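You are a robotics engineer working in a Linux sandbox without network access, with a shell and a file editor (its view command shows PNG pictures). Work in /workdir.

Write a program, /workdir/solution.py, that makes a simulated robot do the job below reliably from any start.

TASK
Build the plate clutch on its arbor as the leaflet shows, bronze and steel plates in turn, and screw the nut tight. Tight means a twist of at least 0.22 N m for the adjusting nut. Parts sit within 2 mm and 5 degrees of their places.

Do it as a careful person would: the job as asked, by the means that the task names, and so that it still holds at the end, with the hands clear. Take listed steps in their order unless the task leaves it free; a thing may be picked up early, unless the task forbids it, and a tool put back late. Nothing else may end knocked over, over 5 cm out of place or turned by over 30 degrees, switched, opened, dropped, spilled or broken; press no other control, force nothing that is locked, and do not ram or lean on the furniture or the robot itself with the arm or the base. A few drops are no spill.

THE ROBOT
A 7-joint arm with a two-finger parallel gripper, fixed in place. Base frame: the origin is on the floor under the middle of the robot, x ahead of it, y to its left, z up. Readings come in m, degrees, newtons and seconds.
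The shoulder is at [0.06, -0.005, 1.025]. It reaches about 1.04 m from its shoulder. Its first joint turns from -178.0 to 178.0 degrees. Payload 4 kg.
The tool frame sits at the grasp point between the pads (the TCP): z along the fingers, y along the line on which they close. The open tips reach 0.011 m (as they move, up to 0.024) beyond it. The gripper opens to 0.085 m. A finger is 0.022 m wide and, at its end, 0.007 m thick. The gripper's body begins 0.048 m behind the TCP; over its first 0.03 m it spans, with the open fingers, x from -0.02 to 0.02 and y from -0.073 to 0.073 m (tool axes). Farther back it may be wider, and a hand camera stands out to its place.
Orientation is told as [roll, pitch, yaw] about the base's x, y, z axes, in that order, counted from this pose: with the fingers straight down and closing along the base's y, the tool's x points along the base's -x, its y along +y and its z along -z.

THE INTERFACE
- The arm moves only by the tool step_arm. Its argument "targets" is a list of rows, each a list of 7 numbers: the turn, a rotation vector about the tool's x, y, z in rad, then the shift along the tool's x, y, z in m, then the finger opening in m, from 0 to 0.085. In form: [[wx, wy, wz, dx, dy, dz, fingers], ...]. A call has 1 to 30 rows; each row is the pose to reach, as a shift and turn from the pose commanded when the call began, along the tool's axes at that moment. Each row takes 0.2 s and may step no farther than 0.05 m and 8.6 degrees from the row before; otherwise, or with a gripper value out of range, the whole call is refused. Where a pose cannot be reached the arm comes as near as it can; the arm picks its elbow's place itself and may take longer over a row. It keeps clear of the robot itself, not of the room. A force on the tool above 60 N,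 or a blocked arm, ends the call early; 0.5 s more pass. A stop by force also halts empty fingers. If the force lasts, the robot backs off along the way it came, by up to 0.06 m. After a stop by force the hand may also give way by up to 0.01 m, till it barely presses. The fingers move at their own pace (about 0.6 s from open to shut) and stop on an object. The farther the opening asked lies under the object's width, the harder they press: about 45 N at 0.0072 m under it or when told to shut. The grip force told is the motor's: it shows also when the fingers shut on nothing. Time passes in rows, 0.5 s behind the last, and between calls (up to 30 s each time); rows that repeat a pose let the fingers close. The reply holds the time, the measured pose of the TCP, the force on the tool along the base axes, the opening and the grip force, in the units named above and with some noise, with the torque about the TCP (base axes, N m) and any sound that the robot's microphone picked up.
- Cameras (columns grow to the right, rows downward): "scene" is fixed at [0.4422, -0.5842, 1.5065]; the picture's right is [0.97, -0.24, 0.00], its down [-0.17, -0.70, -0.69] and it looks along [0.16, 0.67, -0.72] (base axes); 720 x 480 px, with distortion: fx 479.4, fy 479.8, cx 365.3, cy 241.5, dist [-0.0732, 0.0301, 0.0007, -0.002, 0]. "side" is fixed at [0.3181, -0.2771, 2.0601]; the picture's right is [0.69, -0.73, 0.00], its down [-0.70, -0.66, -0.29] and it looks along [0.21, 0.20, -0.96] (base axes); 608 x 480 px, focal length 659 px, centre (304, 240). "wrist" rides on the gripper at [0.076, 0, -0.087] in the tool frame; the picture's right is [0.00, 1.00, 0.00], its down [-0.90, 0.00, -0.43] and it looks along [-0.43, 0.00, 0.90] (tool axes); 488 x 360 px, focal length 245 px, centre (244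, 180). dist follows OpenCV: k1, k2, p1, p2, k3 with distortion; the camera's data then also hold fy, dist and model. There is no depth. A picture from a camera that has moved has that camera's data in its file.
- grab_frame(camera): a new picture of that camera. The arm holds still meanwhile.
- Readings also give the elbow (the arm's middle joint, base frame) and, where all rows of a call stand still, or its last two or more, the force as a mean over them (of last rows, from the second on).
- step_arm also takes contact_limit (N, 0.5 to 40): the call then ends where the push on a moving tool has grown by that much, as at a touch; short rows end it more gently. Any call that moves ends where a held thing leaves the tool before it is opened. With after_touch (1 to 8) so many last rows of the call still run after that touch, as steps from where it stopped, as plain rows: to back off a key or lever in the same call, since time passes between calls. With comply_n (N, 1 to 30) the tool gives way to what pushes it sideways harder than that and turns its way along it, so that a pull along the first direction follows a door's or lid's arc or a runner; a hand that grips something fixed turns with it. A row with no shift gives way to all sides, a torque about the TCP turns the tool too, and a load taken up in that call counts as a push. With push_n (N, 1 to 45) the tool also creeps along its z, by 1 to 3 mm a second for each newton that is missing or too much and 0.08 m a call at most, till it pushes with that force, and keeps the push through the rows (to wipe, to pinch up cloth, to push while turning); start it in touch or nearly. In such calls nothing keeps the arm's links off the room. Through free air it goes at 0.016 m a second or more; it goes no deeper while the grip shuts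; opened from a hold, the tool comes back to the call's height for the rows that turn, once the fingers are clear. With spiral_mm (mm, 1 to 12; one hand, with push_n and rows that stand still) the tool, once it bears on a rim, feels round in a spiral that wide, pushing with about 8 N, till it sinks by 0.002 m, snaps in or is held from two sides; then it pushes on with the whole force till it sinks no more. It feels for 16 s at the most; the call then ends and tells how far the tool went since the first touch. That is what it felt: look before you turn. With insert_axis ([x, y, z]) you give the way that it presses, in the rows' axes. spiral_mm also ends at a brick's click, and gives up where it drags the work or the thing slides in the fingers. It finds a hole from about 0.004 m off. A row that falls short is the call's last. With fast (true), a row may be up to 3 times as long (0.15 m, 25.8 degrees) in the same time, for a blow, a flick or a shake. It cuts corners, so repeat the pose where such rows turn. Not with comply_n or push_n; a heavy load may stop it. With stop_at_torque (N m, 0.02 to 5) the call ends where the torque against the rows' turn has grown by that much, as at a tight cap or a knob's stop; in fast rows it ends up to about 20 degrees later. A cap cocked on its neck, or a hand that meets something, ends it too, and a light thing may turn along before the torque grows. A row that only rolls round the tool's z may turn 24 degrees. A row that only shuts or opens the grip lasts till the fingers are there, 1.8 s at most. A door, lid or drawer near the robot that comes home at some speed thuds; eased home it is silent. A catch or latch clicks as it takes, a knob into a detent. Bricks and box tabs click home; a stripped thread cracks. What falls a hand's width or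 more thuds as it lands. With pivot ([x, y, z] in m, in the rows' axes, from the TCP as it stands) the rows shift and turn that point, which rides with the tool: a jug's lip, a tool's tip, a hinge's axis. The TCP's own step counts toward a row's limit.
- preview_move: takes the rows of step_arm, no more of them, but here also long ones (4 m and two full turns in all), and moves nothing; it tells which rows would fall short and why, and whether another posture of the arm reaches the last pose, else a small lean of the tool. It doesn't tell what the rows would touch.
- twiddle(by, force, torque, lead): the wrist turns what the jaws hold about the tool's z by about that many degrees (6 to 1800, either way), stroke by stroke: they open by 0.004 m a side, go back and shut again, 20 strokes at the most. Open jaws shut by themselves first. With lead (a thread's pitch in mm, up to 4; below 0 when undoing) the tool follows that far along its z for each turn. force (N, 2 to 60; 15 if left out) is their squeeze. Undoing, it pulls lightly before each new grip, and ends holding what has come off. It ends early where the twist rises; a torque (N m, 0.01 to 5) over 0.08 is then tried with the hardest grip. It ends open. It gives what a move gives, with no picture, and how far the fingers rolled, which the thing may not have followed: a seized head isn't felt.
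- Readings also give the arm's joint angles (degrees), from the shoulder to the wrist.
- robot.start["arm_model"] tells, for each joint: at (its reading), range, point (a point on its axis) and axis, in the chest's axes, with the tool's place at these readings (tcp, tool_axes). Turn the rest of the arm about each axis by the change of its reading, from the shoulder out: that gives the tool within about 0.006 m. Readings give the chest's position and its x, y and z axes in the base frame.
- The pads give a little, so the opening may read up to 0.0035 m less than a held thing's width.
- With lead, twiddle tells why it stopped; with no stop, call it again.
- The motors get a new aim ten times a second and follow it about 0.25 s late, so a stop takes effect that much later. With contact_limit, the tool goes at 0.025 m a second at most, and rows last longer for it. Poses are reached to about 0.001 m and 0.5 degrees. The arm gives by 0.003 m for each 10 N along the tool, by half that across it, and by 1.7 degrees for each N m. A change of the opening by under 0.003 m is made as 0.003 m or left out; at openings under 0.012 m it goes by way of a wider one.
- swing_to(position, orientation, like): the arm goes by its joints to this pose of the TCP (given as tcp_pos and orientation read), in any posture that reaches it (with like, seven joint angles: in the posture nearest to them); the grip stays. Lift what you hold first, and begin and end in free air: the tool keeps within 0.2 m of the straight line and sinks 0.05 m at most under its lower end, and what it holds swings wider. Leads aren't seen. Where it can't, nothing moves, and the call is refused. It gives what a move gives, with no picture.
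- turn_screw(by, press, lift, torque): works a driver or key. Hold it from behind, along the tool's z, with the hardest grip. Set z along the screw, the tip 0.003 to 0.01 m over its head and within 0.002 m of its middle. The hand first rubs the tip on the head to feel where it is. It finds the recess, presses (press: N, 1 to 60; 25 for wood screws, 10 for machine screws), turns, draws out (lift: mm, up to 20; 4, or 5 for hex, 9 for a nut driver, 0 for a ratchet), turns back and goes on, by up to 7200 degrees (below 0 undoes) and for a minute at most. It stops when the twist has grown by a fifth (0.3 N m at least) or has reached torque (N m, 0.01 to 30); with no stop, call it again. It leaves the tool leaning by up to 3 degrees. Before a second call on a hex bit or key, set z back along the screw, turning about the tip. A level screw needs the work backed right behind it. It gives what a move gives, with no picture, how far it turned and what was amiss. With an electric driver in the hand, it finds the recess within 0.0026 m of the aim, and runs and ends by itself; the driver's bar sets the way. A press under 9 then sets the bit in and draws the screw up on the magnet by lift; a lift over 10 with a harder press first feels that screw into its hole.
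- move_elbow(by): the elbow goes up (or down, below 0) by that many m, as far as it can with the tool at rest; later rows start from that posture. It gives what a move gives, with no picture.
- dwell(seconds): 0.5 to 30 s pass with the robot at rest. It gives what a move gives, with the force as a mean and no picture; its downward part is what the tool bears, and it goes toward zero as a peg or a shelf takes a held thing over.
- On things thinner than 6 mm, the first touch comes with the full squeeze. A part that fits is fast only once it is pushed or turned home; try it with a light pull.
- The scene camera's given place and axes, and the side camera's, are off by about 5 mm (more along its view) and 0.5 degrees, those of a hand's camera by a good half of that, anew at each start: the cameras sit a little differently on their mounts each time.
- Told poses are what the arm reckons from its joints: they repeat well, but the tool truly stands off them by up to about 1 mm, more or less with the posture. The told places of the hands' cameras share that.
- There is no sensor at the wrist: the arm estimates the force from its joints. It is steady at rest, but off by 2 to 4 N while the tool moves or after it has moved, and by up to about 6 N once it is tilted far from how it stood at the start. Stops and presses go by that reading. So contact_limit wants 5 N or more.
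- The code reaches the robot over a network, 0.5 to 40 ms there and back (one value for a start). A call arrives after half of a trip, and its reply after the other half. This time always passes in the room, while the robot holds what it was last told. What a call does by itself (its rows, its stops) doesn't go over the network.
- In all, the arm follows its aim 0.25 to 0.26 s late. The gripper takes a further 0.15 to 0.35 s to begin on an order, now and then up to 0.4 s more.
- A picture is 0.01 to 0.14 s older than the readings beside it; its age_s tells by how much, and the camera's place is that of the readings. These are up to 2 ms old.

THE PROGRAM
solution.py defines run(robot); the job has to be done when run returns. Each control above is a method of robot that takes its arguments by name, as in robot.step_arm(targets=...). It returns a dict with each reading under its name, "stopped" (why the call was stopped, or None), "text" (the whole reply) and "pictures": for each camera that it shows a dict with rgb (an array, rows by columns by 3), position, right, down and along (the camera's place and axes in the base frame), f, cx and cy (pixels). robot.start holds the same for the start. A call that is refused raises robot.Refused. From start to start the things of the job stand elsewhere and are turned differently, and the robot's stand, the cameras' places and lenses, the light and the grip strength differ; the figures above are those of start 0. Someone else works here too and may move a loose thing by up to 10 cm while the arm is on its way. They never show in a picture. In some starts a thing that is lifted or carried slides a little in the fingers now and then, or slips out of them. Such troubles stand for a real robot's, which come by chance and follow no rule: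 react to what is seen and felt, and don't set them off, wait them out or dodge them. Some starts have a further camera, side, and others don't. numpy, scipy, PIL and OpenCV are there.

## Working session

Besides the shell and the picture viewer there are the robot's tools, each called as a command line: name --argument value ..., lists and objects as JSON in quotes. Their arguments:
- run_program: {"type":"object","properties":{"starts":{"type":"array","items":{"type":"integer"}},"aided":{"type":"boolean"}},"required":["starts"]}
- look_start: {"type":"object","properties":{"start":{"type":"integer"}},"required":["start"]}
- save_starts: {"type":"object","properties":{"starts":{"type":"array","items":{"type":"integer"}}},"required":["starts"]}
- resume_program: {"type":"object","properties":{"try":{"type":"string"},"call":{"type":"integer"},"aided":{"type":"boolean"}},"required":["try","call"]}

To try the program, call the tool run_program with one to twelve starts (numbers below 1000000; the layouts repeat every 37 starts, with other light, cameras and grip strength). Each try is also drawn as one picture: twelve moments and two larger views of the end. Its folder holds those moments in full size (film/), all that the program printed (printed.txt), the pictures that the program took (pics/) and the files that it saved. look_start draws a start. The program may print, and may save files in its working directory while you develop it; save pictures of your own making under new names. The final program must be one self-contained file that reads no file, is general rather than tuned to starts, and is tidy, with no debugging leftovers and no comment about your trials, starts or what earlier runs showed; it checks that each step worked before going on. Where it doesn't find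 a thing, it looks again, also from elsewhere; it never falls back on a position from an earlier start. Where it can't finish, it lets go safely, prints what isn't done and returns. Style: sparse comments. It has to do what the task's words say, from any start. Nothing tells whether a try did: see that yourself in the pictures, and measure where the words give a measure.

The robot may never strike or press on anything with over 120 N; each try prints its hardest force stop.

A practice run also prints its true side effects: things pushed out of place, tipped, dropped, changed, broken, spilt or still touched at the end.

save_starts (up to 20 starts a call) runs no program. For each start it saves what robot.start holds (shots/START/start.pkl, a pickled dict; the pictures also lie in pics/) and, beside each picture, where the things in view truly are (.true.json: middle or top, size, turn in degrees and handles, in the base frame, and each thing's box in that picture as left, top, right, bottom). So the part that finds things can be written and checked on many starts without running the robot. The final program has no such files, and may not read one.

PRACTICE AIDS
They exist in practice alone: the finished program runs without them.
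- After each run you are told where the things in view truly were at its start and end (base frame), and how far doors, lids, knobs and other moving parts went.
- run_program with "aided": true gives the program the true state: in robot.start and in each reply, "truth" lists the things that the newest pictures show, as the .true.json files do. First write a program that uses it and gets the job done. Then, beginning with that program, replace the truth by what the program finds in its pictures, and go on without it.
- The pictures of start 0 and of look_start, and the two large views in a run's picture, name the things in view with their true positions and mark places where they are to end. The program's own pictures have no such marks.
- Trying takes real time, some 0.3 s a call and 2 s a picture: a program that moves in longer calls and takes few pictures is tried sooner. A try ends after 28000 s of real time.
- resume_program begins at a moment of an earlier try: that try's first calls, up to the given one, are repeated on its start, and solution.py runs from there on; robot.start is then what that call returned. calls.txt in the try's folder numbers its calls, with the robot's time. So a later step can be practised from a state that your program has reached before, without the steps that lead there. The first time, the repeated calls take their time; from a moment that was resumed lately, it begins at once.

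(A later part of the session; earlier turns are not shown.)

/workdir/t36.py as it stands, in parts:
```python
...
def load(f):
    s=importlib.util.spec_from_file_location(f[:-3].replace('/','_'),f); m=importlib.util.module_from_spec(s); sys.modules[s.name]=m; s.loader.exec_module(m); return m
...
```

View /workdir/pics/slips.png

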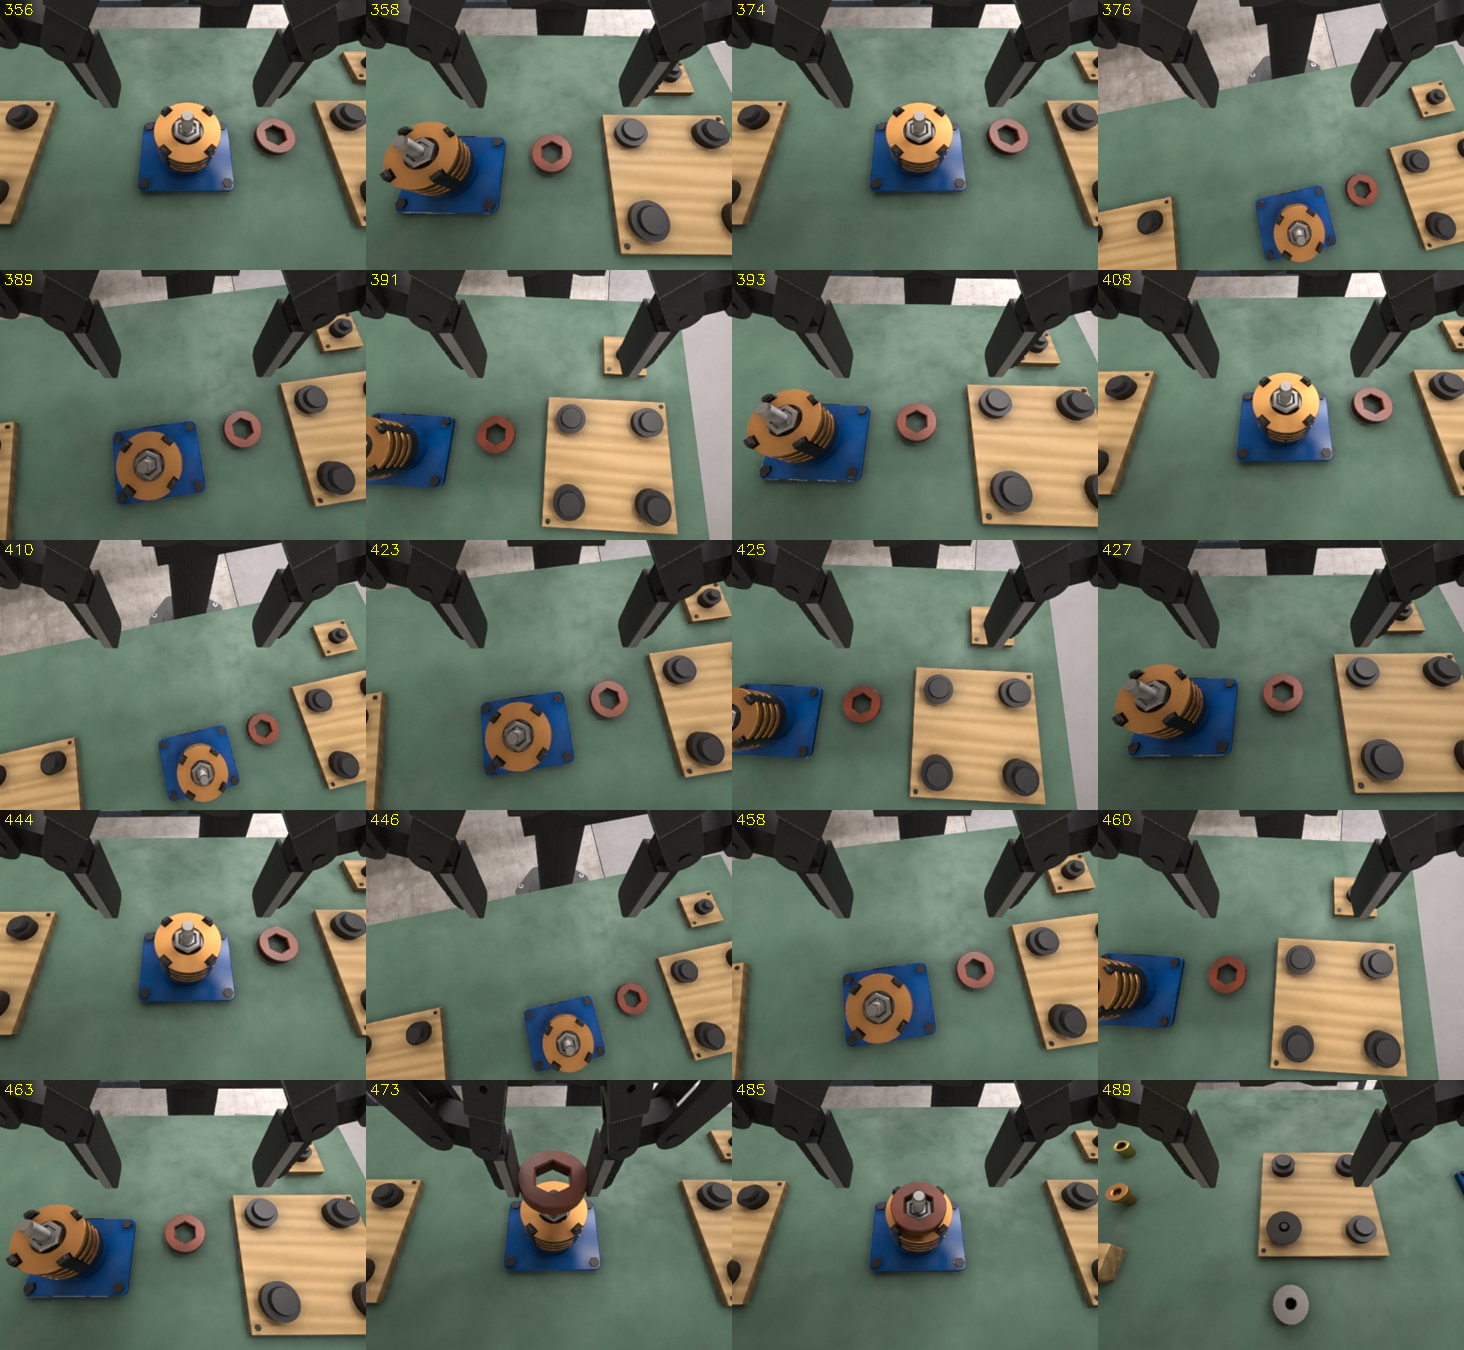

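```bash
cd /workdir && cat > t44.py <<'E'
import glob,os,sys
r=sys.argv[1]; want=sys.argv[2:]
fs=[os.path.basename(f)[:3] for f in sorted(glob.glob(f'runs/{r}/pics/*_wrist.png'))][1:]
L=[l.split() for l in open(f'runs/{r}/calls.txt')]
g=[i for i,l in enumerate(L) if l[3]=='grab_frame']
print(len(fs),len(g))
for w in want:
    k=fs.index(w); print(w,'call',L[g[k]][0],[round(float(L[i][1])-float(L[i-1][1]),1) for i in range(g[k]+1,g[k+1])])
E
python3 t44.py 073_start1046 358 393 427 463
cat > t43.py <<'E'
import glob,pickle,numpy as np
fs=sorted(glob.glob('runs/*/log.pkl'))
d=pickle.load(open(fs[-1],'rb')); print(fs[-1],len(d['calls']),d['calls'][min(50,len(d['calls'])-1)])
print([f.split('/')[1] for f in fs])
E
python3 t43.py; cat tail_log.py | head -50
```

```text
83 83
358 call 318 [1.3, 3.9, 0.7, 1.3, 0.8, 0.7, 0.7, 1.7, 1.7, 1.2, 0.7, 1.1, 0.7, 1.7]
393 call 351 [2.1, 3.9, 0.7, 1.3, 0.8, 0.7, 0.7, 1.8, 1.7, 0.7, 1.1, 1.4, 1.6]
427 call 383 [2.0, 3.9, 0.8, 0.7, 0.7, 1.3, 0.8, 0.7, 0.7, 1.7, 1.8, 0.7, 1.1, 1.4, 1.6]
463 call 417 [1.3, 3.9, 0.7, 1.3, 0.8, 1.8, 1.7, 1.6, 1.1]
runs/070_start93/log.pkl 103 ('press_by', 1)
['020_start0', '020_start12', '020_start4', '021_start1', '021_start10', '021_start11', '021_start2', '021_start3', '021_start5', '021_start6', '021_start7', '021_start8', '021_start9', '024_start7', '025_start13', '025_start14', '025_start15', '025_start16', '025_start17', '025_start18', '025_start19', '025_start20', '025_start21', '025_start22', '030_start22', '030_start24', '030_start25', '030_start26', '030_start27', '030_start28', '030_start29', '030_start30', '034_start31', '034_start32', '034_start33', '034_start34', '034_start35', '034_start36', '034_start37', '034_start38', '034_start39', '034_start40', '034_start41', '034_start42', '035_start41',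 '036_start41', '037_start41', '038_start43', '038_start44', '038_start45', '038_start46', '038_start47', '038_start48', '041_start48', '041_start49', '041_start50', '041_start51', '041_start52', '041_start53', '041_start54', '041_start55', '041_start56', '041_start57', '041_start58', '041_start59', '044_start44', '044_start45', '044_start46', '044_start47', '044_start54', '044_start60', '044_start61', '044_start62', '047_start63', '047_start64', '047_start65', '047_start66', '047_start67', '047_start68', '047_start69', '047_start70', '047_start71', '047_start72', '047_start73', '047_start74', '050_start73', '051_start63', '051_start65', '051_start68', '051_start69', '051_start73', '051_start75', '051_start76', '051_start77', '051_start78', '051_start79', '051_start80', '051_start81', '052_start76', '053_start78', '054_start82', '054_start83', '054_start84', '054_start85', '054_start86', '054_start87', '054_start88', '054_start89', '054_start90', '054_start91', '054_start92', '054_start93', '059_start1000', '060_start1000', '066_start1000', '067_start1000', '068_start75', '069_start93', '070_start93']


_run = run
def run(robot):
    import pickle, traceback, time
    log = open('log.txt', 'w'); pics = []; calls = []; T = [None]
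    TN = {'clutch washer':WASHER,'clutch drum':DRUM,'clutch hub':HUB,'bronze clutch plate':BRONZE,'steel clutch plate':STEEL,'pressure plate':PRESSURE,'thrust collar':COLLAR,'adjusting nut':NUT}
    def L(*a): print(*a, file=log, flush=True)
    def r1(v): return np.round(np.array(v, float), 1).tolist()
    def lk(self):
        r = self.robot.grab_frame(camera='wrist'); p = dict(r['pictures']['wrist']); T[0] = r.get('truth')
        pics.append(dict(pictures={'wrist': p}, truth=r.get('truth'), state={k: self.reply[k] for k in ('tcp_pos', 'orientation', 'opening', 'clock')}))
        return View(p, self.mount, [self.tool(s) for s in hand_solids(self.reply['opening'])])
    Arm.look = lk
    def err(part, pose):
        c = pose((0, 0, part.height / 2)); best = None
        for t in T[0] or []:
            if TN.get(t['name']) is {UPTURNED_NUT: NUT, NUT_ON_EDGE: NUT, TOPPLED_HUB: HUB}.get(part, part):
                d = c - t['centre']
                if best is None or np.linalg.norm(d) < np.linalg.norm(best[0]): best = d, t
        if best is None: return ''
        return 'err %s yaw %.1f tilt %.1f/%s' % (r1(best[0] * 1000), wrap(pose.yaw - best[1]['yaw'] + 90, part.period) if part.period else 0, pose.tilt, best[1].get('tilt'))
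    def st(arm):
        r = arm.reply
        return 't%.0f p%s h%.0f l%.0f F%s o%.1f' % (r['clock'], r1(np.array(r['tcp_pos']) * 1000), heading_of(arm.tool.R), arm.tool.tilt, r1(r['ft_force']), r['opening'] * 1000)
    def patch(cls, name, after):
        f = getattr(cls, name)
        def g(self, *a, **k):
            try: out = f(self, *a, **k)
            except Mishap as m:
                L('  MISHAP in', name, m, st(self.arm if cls is Job else self)); raise
            calls.append((name, len(pics))); after(self, out, *a, **k); return out
        setattr(cls, name, g)
    J = []
    patch(Job, 'survey', lambda j, o, *a: (J.append(j), L('survey', len(pics), j.table, r1(j.arbor.p * 1000), round(j.arbor.yaw, 1), [(s.kind.name[:3], round(float(s.score), 2)) for s in j.parts])))
    patch(Job, 'pick', lambda j, o, *a: L(o.kind.name, '#%d' % (len(pics) - 1), 'score %.2f' % o.score, 'grip', j.arm.reply['gripper_force'], st(j.arm), 'J', [round(a) for a in j.arm.reply['joint angles']]))
    def cg(j, o, hold):
        pics[-1]['hold'] = (o.kind.name, hold.pose.p, hold.pose.R)
        L('  grip #%d score %.2f' % (len(pics) - 1, o.score), 'KEPT' if o is hold else '', 'moved', r1((o.pose.p - hold.pose.p) * 1000), r1(np.degrees(rotation_vector(o.pose.R @ hold.pose.R.T))), err(o.kind, j.arm.tool @ o.pose))
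    patch(Job, 'check_grip', cg)
    patch(Job, 'lower', lambda j, o, hold, seat, tw: L('  lower', o, 'h %.1f seat %.0f' % (j.height_of(hold) * 1000, seat * 1000), st(j.arm)))
    patch(Arm, 'feel_around', lambda a, o: L('  SPIRAL', a.reply['stopped'], st(a)))
    patch(Job, 'set_aside', lambda j, o, h: L('  ASIDE', r1(o.pose.p * 1000)))
    patch(Job, 'set_down', lambda j, o, h: L('    down', o.kind.name, st(j.arm)))
    patch(Job, 'examine', lambda j, o, p, n: L('  EXAMINE #%d' % (len(pics) - 1), p.name, o and (round(o.score, 2), r1(o.pose.p * 1000), err(p, o.pose))))
    def ins(j, o, p, s, f):
        pics[-1]['inspect'] = (p.name, s)
        L('  inspect #%d' % (len(pics) - 1), o and (round(float(o.score), 2), r1((o.pose.p - j.arbor.raised(s).p) * 1000), round(float(wrap(o.pose.yaw, p.period or 1)), 1), err(p, o.pose)))
    patch(Job, 'inspect', ins)
    tk = Arm.take
```

```bash
cd /workdir && cat > t43.py <<'E'
import glob,pickle,numpy as np,re,collections
O=collections.defaultdict(list)
for f in glob.glob('runs/0[3-7]*/log.txt'):
    for l in open(f):
        m=re.match(r'(\w[\w ]+) #\d+ score .* o([\d.]+) J',l)
        if m: O[m[1]].append(float(m[2]))
for k,v in O.items(): print(k,len(v),np.percentile(v,[0,5,50,95,100]))
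dev=collections.defaultdict(list)
for f in sorted(glob.glob('runs/0[45]*/log.pkl')):
    try: d=pickle.load(open(f,'rb'))
    except Exception as e: continue
    last={}
    a=None
    for p in d['pics']:
        for t in p['truth'] or []:
            if t['name']=='clutch hub' and abs(t['centre'][2]-.794)<.002: a=np.array(t['centre'][:2])
            if a is not None and np.linalg.norm(np.array(t['centre'][:2])-a)<.003 and t['centre'][2]<.815:
                per={'steel clutch plate':(60,30),'pressure plate':(60,30),'clutch hub':(60,30),'clutch drum':(90,0),'bronze clutch plate':(90,0)}.get(t['name'])
                if per: last[(t['name'],round(t['centre'][2]/.004))]=((t['yaw']-per[1]+per[0]/2)%per[0]-per[0]/2,f)
    for (n,z),v in last.items(): dev[n].append(v)
for n,v in dev.items():
    y=np.array([a for a,_ in v]); print(n,len(y),'sd %.2f'%y.std(),[(round(a,1),f[5:17]) for a,f in sorted(v,key=lambda q:-abs(q[0]))[:6]])
E
python3 t43.py
```

```text
washer 53 [37.4 37.4 37.6 38.1 38.1]
drum 52 [57.9 57.9 58.  58.1 58.1]
hub 60 [21.8 21.8 22.  22.1 22.3]
bronze plate 211 [56.8 57.7 58.  58.1 58.1]
steel plate 150 [44.4 45.1 45.2 45.6 45.6]
pressure plate 47 [45.1 45.1 45.2 45.6 45.6]
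thrust collar 57 [34.8 34.8 37.6 38.1 38.1]
adjusting nut 62 [33.5 33.6 33.9 34.1 34.1]
nut on edge 2 [33.9 33.9 33.9 33.9 33.9]
upturned nut 5 [33.6  33.66 33.9  34.   34.  ]
toppled hub 2 [25.2 25.2 25.2 25.2 25.2]
drum on edge 2 [58.1 58.1 58.1 58.1 58.1]
clutch hub 53 sd 0.40 [(-1.0, '041_start49/'), (-1.0, '041_start53/'), (1.0, '041_start54/'), (-1.0, '044_start47/'), (-1.0, '044_start60/'), (-1.0, '047_start64/')]
clutch drum 52 sd 0.39 [(2.0, '047_start71/'), (1.0, '044_start45/'), (1.0, '044_start47/'), (-1.0, '047_start67/'), (-1.0, '059_start100'), (0.0, '041_start48/')]
bronze clutch plate 202 sd 0.54 [(2.0, '047_start71/'), (2.0, '047_start71/'), (2.0, '047_start71/'), (2.0, '047_start71/'), (-1.0, '041_start50/'), (-1.0, '041_start53/')]
steel clutch plate 155 sd 0.78 [(-3.0, '044_start45/'), (-2.0, '041_start53/'), (-2.0, '044_start60/'), (-2.0, '044_start60/'), (2.0, '047_start71/'), (2.0, '047_start71/')]
pressure plate 48 sd 0.82 [(3.0, '041_start54/'), (2.0, '041_start52/'), (-2.0, '047_start66/'), (-1.0, '041_start49/'), (-1.0, '041_start50/'), (-1.0, '041_start51/')]
```

```bash
cd /workdir && md5sum solution.py runs/073_start1046/solution.py runs/072_start1015/solution.py && grep -c "" runs/07[23]_*/printed.txt >/dev/null; grep -H -v "is built" runs/07[23]_*/printed.txt; echo; grep -l "is built" runs/07[23]_*/printed.txt | wc -l; echo "earlier:"; for d in runs/0[0-7][0-9]_start*; do n=${d#runs/}; n=${n%%_*}; if [ ! -e $d/log.txt ] && [ $((10#$n)) -lt 72 ] && ! grep -q truth $d/solution.py; then echo "$d: $(tail -n1 $d/printed.txt | cut -c1-90)"; fi; done; grep -n "open(\|pickle\|truth" solution.py
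```

```text
ca6067670e867667bf6d66e4457b0e28  solution.py
ca6067670e867667bf6d66e4457b0e28  runs/073_start1046/solution.py
ca6067670e867667bf6d66e4457b0e28  runs/072_start1015/solution.py
runs/072_start1015/printed.txt:steel plate: it slipped out of the fingers
runs/072_start1026/printed.txt:steel plate: it slipped out of the fingers
runs/072_start1027/printed.txt:drum: the fingers missed it
runs/072_start1028/printed.txt:drum: the fingers met something on the way down
runs/072_start1030/printed.txt:adjusting nut: it slipped out of the fingers
runs/073_start1034/printed.txt:bronze plate: it slipped out of the fingers
runs/073_start1034/printed.txt:pressure plate: it slipped out of the fingers
runs/073_start1035/printed.txt:drum: the fingers missed it
runs/073_start1035/printed.txt:hub: it slipped out of the fingers
runs/073_start1036/printed.txt:drum: the fingers missed it
runs/073_start1038/printed.txt:drum: the fingers missed it
runs/073_start1038/printed.txt:bronze plate: it slipped out of the fingers
runs/073_start1038/printed.txt:bronze plate: it slipped out of the fingers
runs/073_start1038/printed.txt:bronze plate: the fingers met something on the way down
runs/073_start1046/printed.txt:pressure plate: it slipped out of the fingers
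runs/073_start1046/printed.txt:pressure plate: it slipped out of the fingers
runs/073_start1046/printed.txt:pressure plate: it slipped out of the fingers

24
earlier:
runs/003_start5: 
runs/005_start0: go [ 0.83 -0.    0.87] -> [0.8299, -0.0005, 0.8705] [-0.2, -29.9, 6.8] [-0.6, 0.0, 0.7] 0.
runs/006_start0: hold 68.3 [0.5307, -0.1598, 0.7645] [0.0, -0.2, 179.8] [0.8, 1.7, 1.1] 0.0223 0.1 None
runs/008_start0: open 622.3 [675.5  10.2 847.3] [-0.1, 0.1, 168.1] [-0.6, 1.0, 0.5] [-0.05, -0.21, -0.1] 0.
runs/022_start11: -90 0 [0.4, 0.0] G[0.4, 0.0] F[-0.3, 1.1] o9.6 [0.4, -0.1] G[0.4, -0.3] F[-3.9, 0.3] o9.6 
runs/022_start6: -90 0 [-0.2, 0.7] G[0.2, 0.5] F[1.8, -1.2] o9.6 [0.1, 0.5] G[0.2, 0.5] F[0.3, -1.5] o9.6 [
runs/022_start9: -90 0 [0.3, -0.1] G[0.5, -0.0] F[2.1, -5.2] o9.6 [1.1, 0.1] G[0.6, 0.3] F[-1.6, -4.9] o9.6
runs/027_start22: stopped: the grip shut on nothing
runs/042_start54: {'at': [108.18, -21.66, 74.72, 93.34, 20.88, 92.45, 146.43], 'range': [[-175.0, 175.0], [-
runs/043_start54: chest axes: [[1.0, 0.0, 0.0], [0.0, 1.0, 0.0], [0.0, 0.0, 1.0]]
runs/058_start1000: Stopped: the nut could not be shown to be tight. Not done: adjusting nut.
runs/058_start1001: The clutch is built and its nut is tight.
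runs/058_start1002: The clutch is built and its nut is tight.
runs/058_start1003: The clutch is built and its nut is tight.
runs/058_start1004: The clutch is built and its nut is tight.
runs/058_start1005: The clutch is built and its nut is tight.
runs/058_start1006: The clutch is built and its nut is tight.
runs/058_start1007: The clutch is built and its nut is tight.
runs/058_start1008: The clutch is built and its nut is tight.
runs/058_start1009: The clutch is built and its nut is tight.
runs/058_start1010: The clutch is built and its nut is tight.
runs/058_start1011: The clutch is built and its nut is tight.
runs/071_start1012: The clutch is built and its nut is tight.
runs/071_start1013: The clutch is built and its nut is tight.
runs/071_start1014: The clutch is built and its nut is tight.
runs/071_start1015: Stopped: the washer was not found. Not done: washer, drum, hub, bronze plate, steel plate,
runs/071_start1016: The clutch is built and its nut is tight.
runs/071_start1017: The clutch is built and its nut is tight.
runs/071_start1018: The clutch is built and its nut is tight.
runs/071_start1019: The clutch is built and its nut is tight.
runs/071_start1020: The clutch is built and its nut is tight.
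runs/071_start1021: The clutch is built and its nut is tight.
runs/071_start1022: The clutch is built and its nut is tight.
runs/071_start1037: The clutch is built and its nut is tight.grep: runs/003_start5/solution.py: No such file or directory
tail: cannot open 'runs/003_start5/printed.txt' for reading: No such file or directory
```

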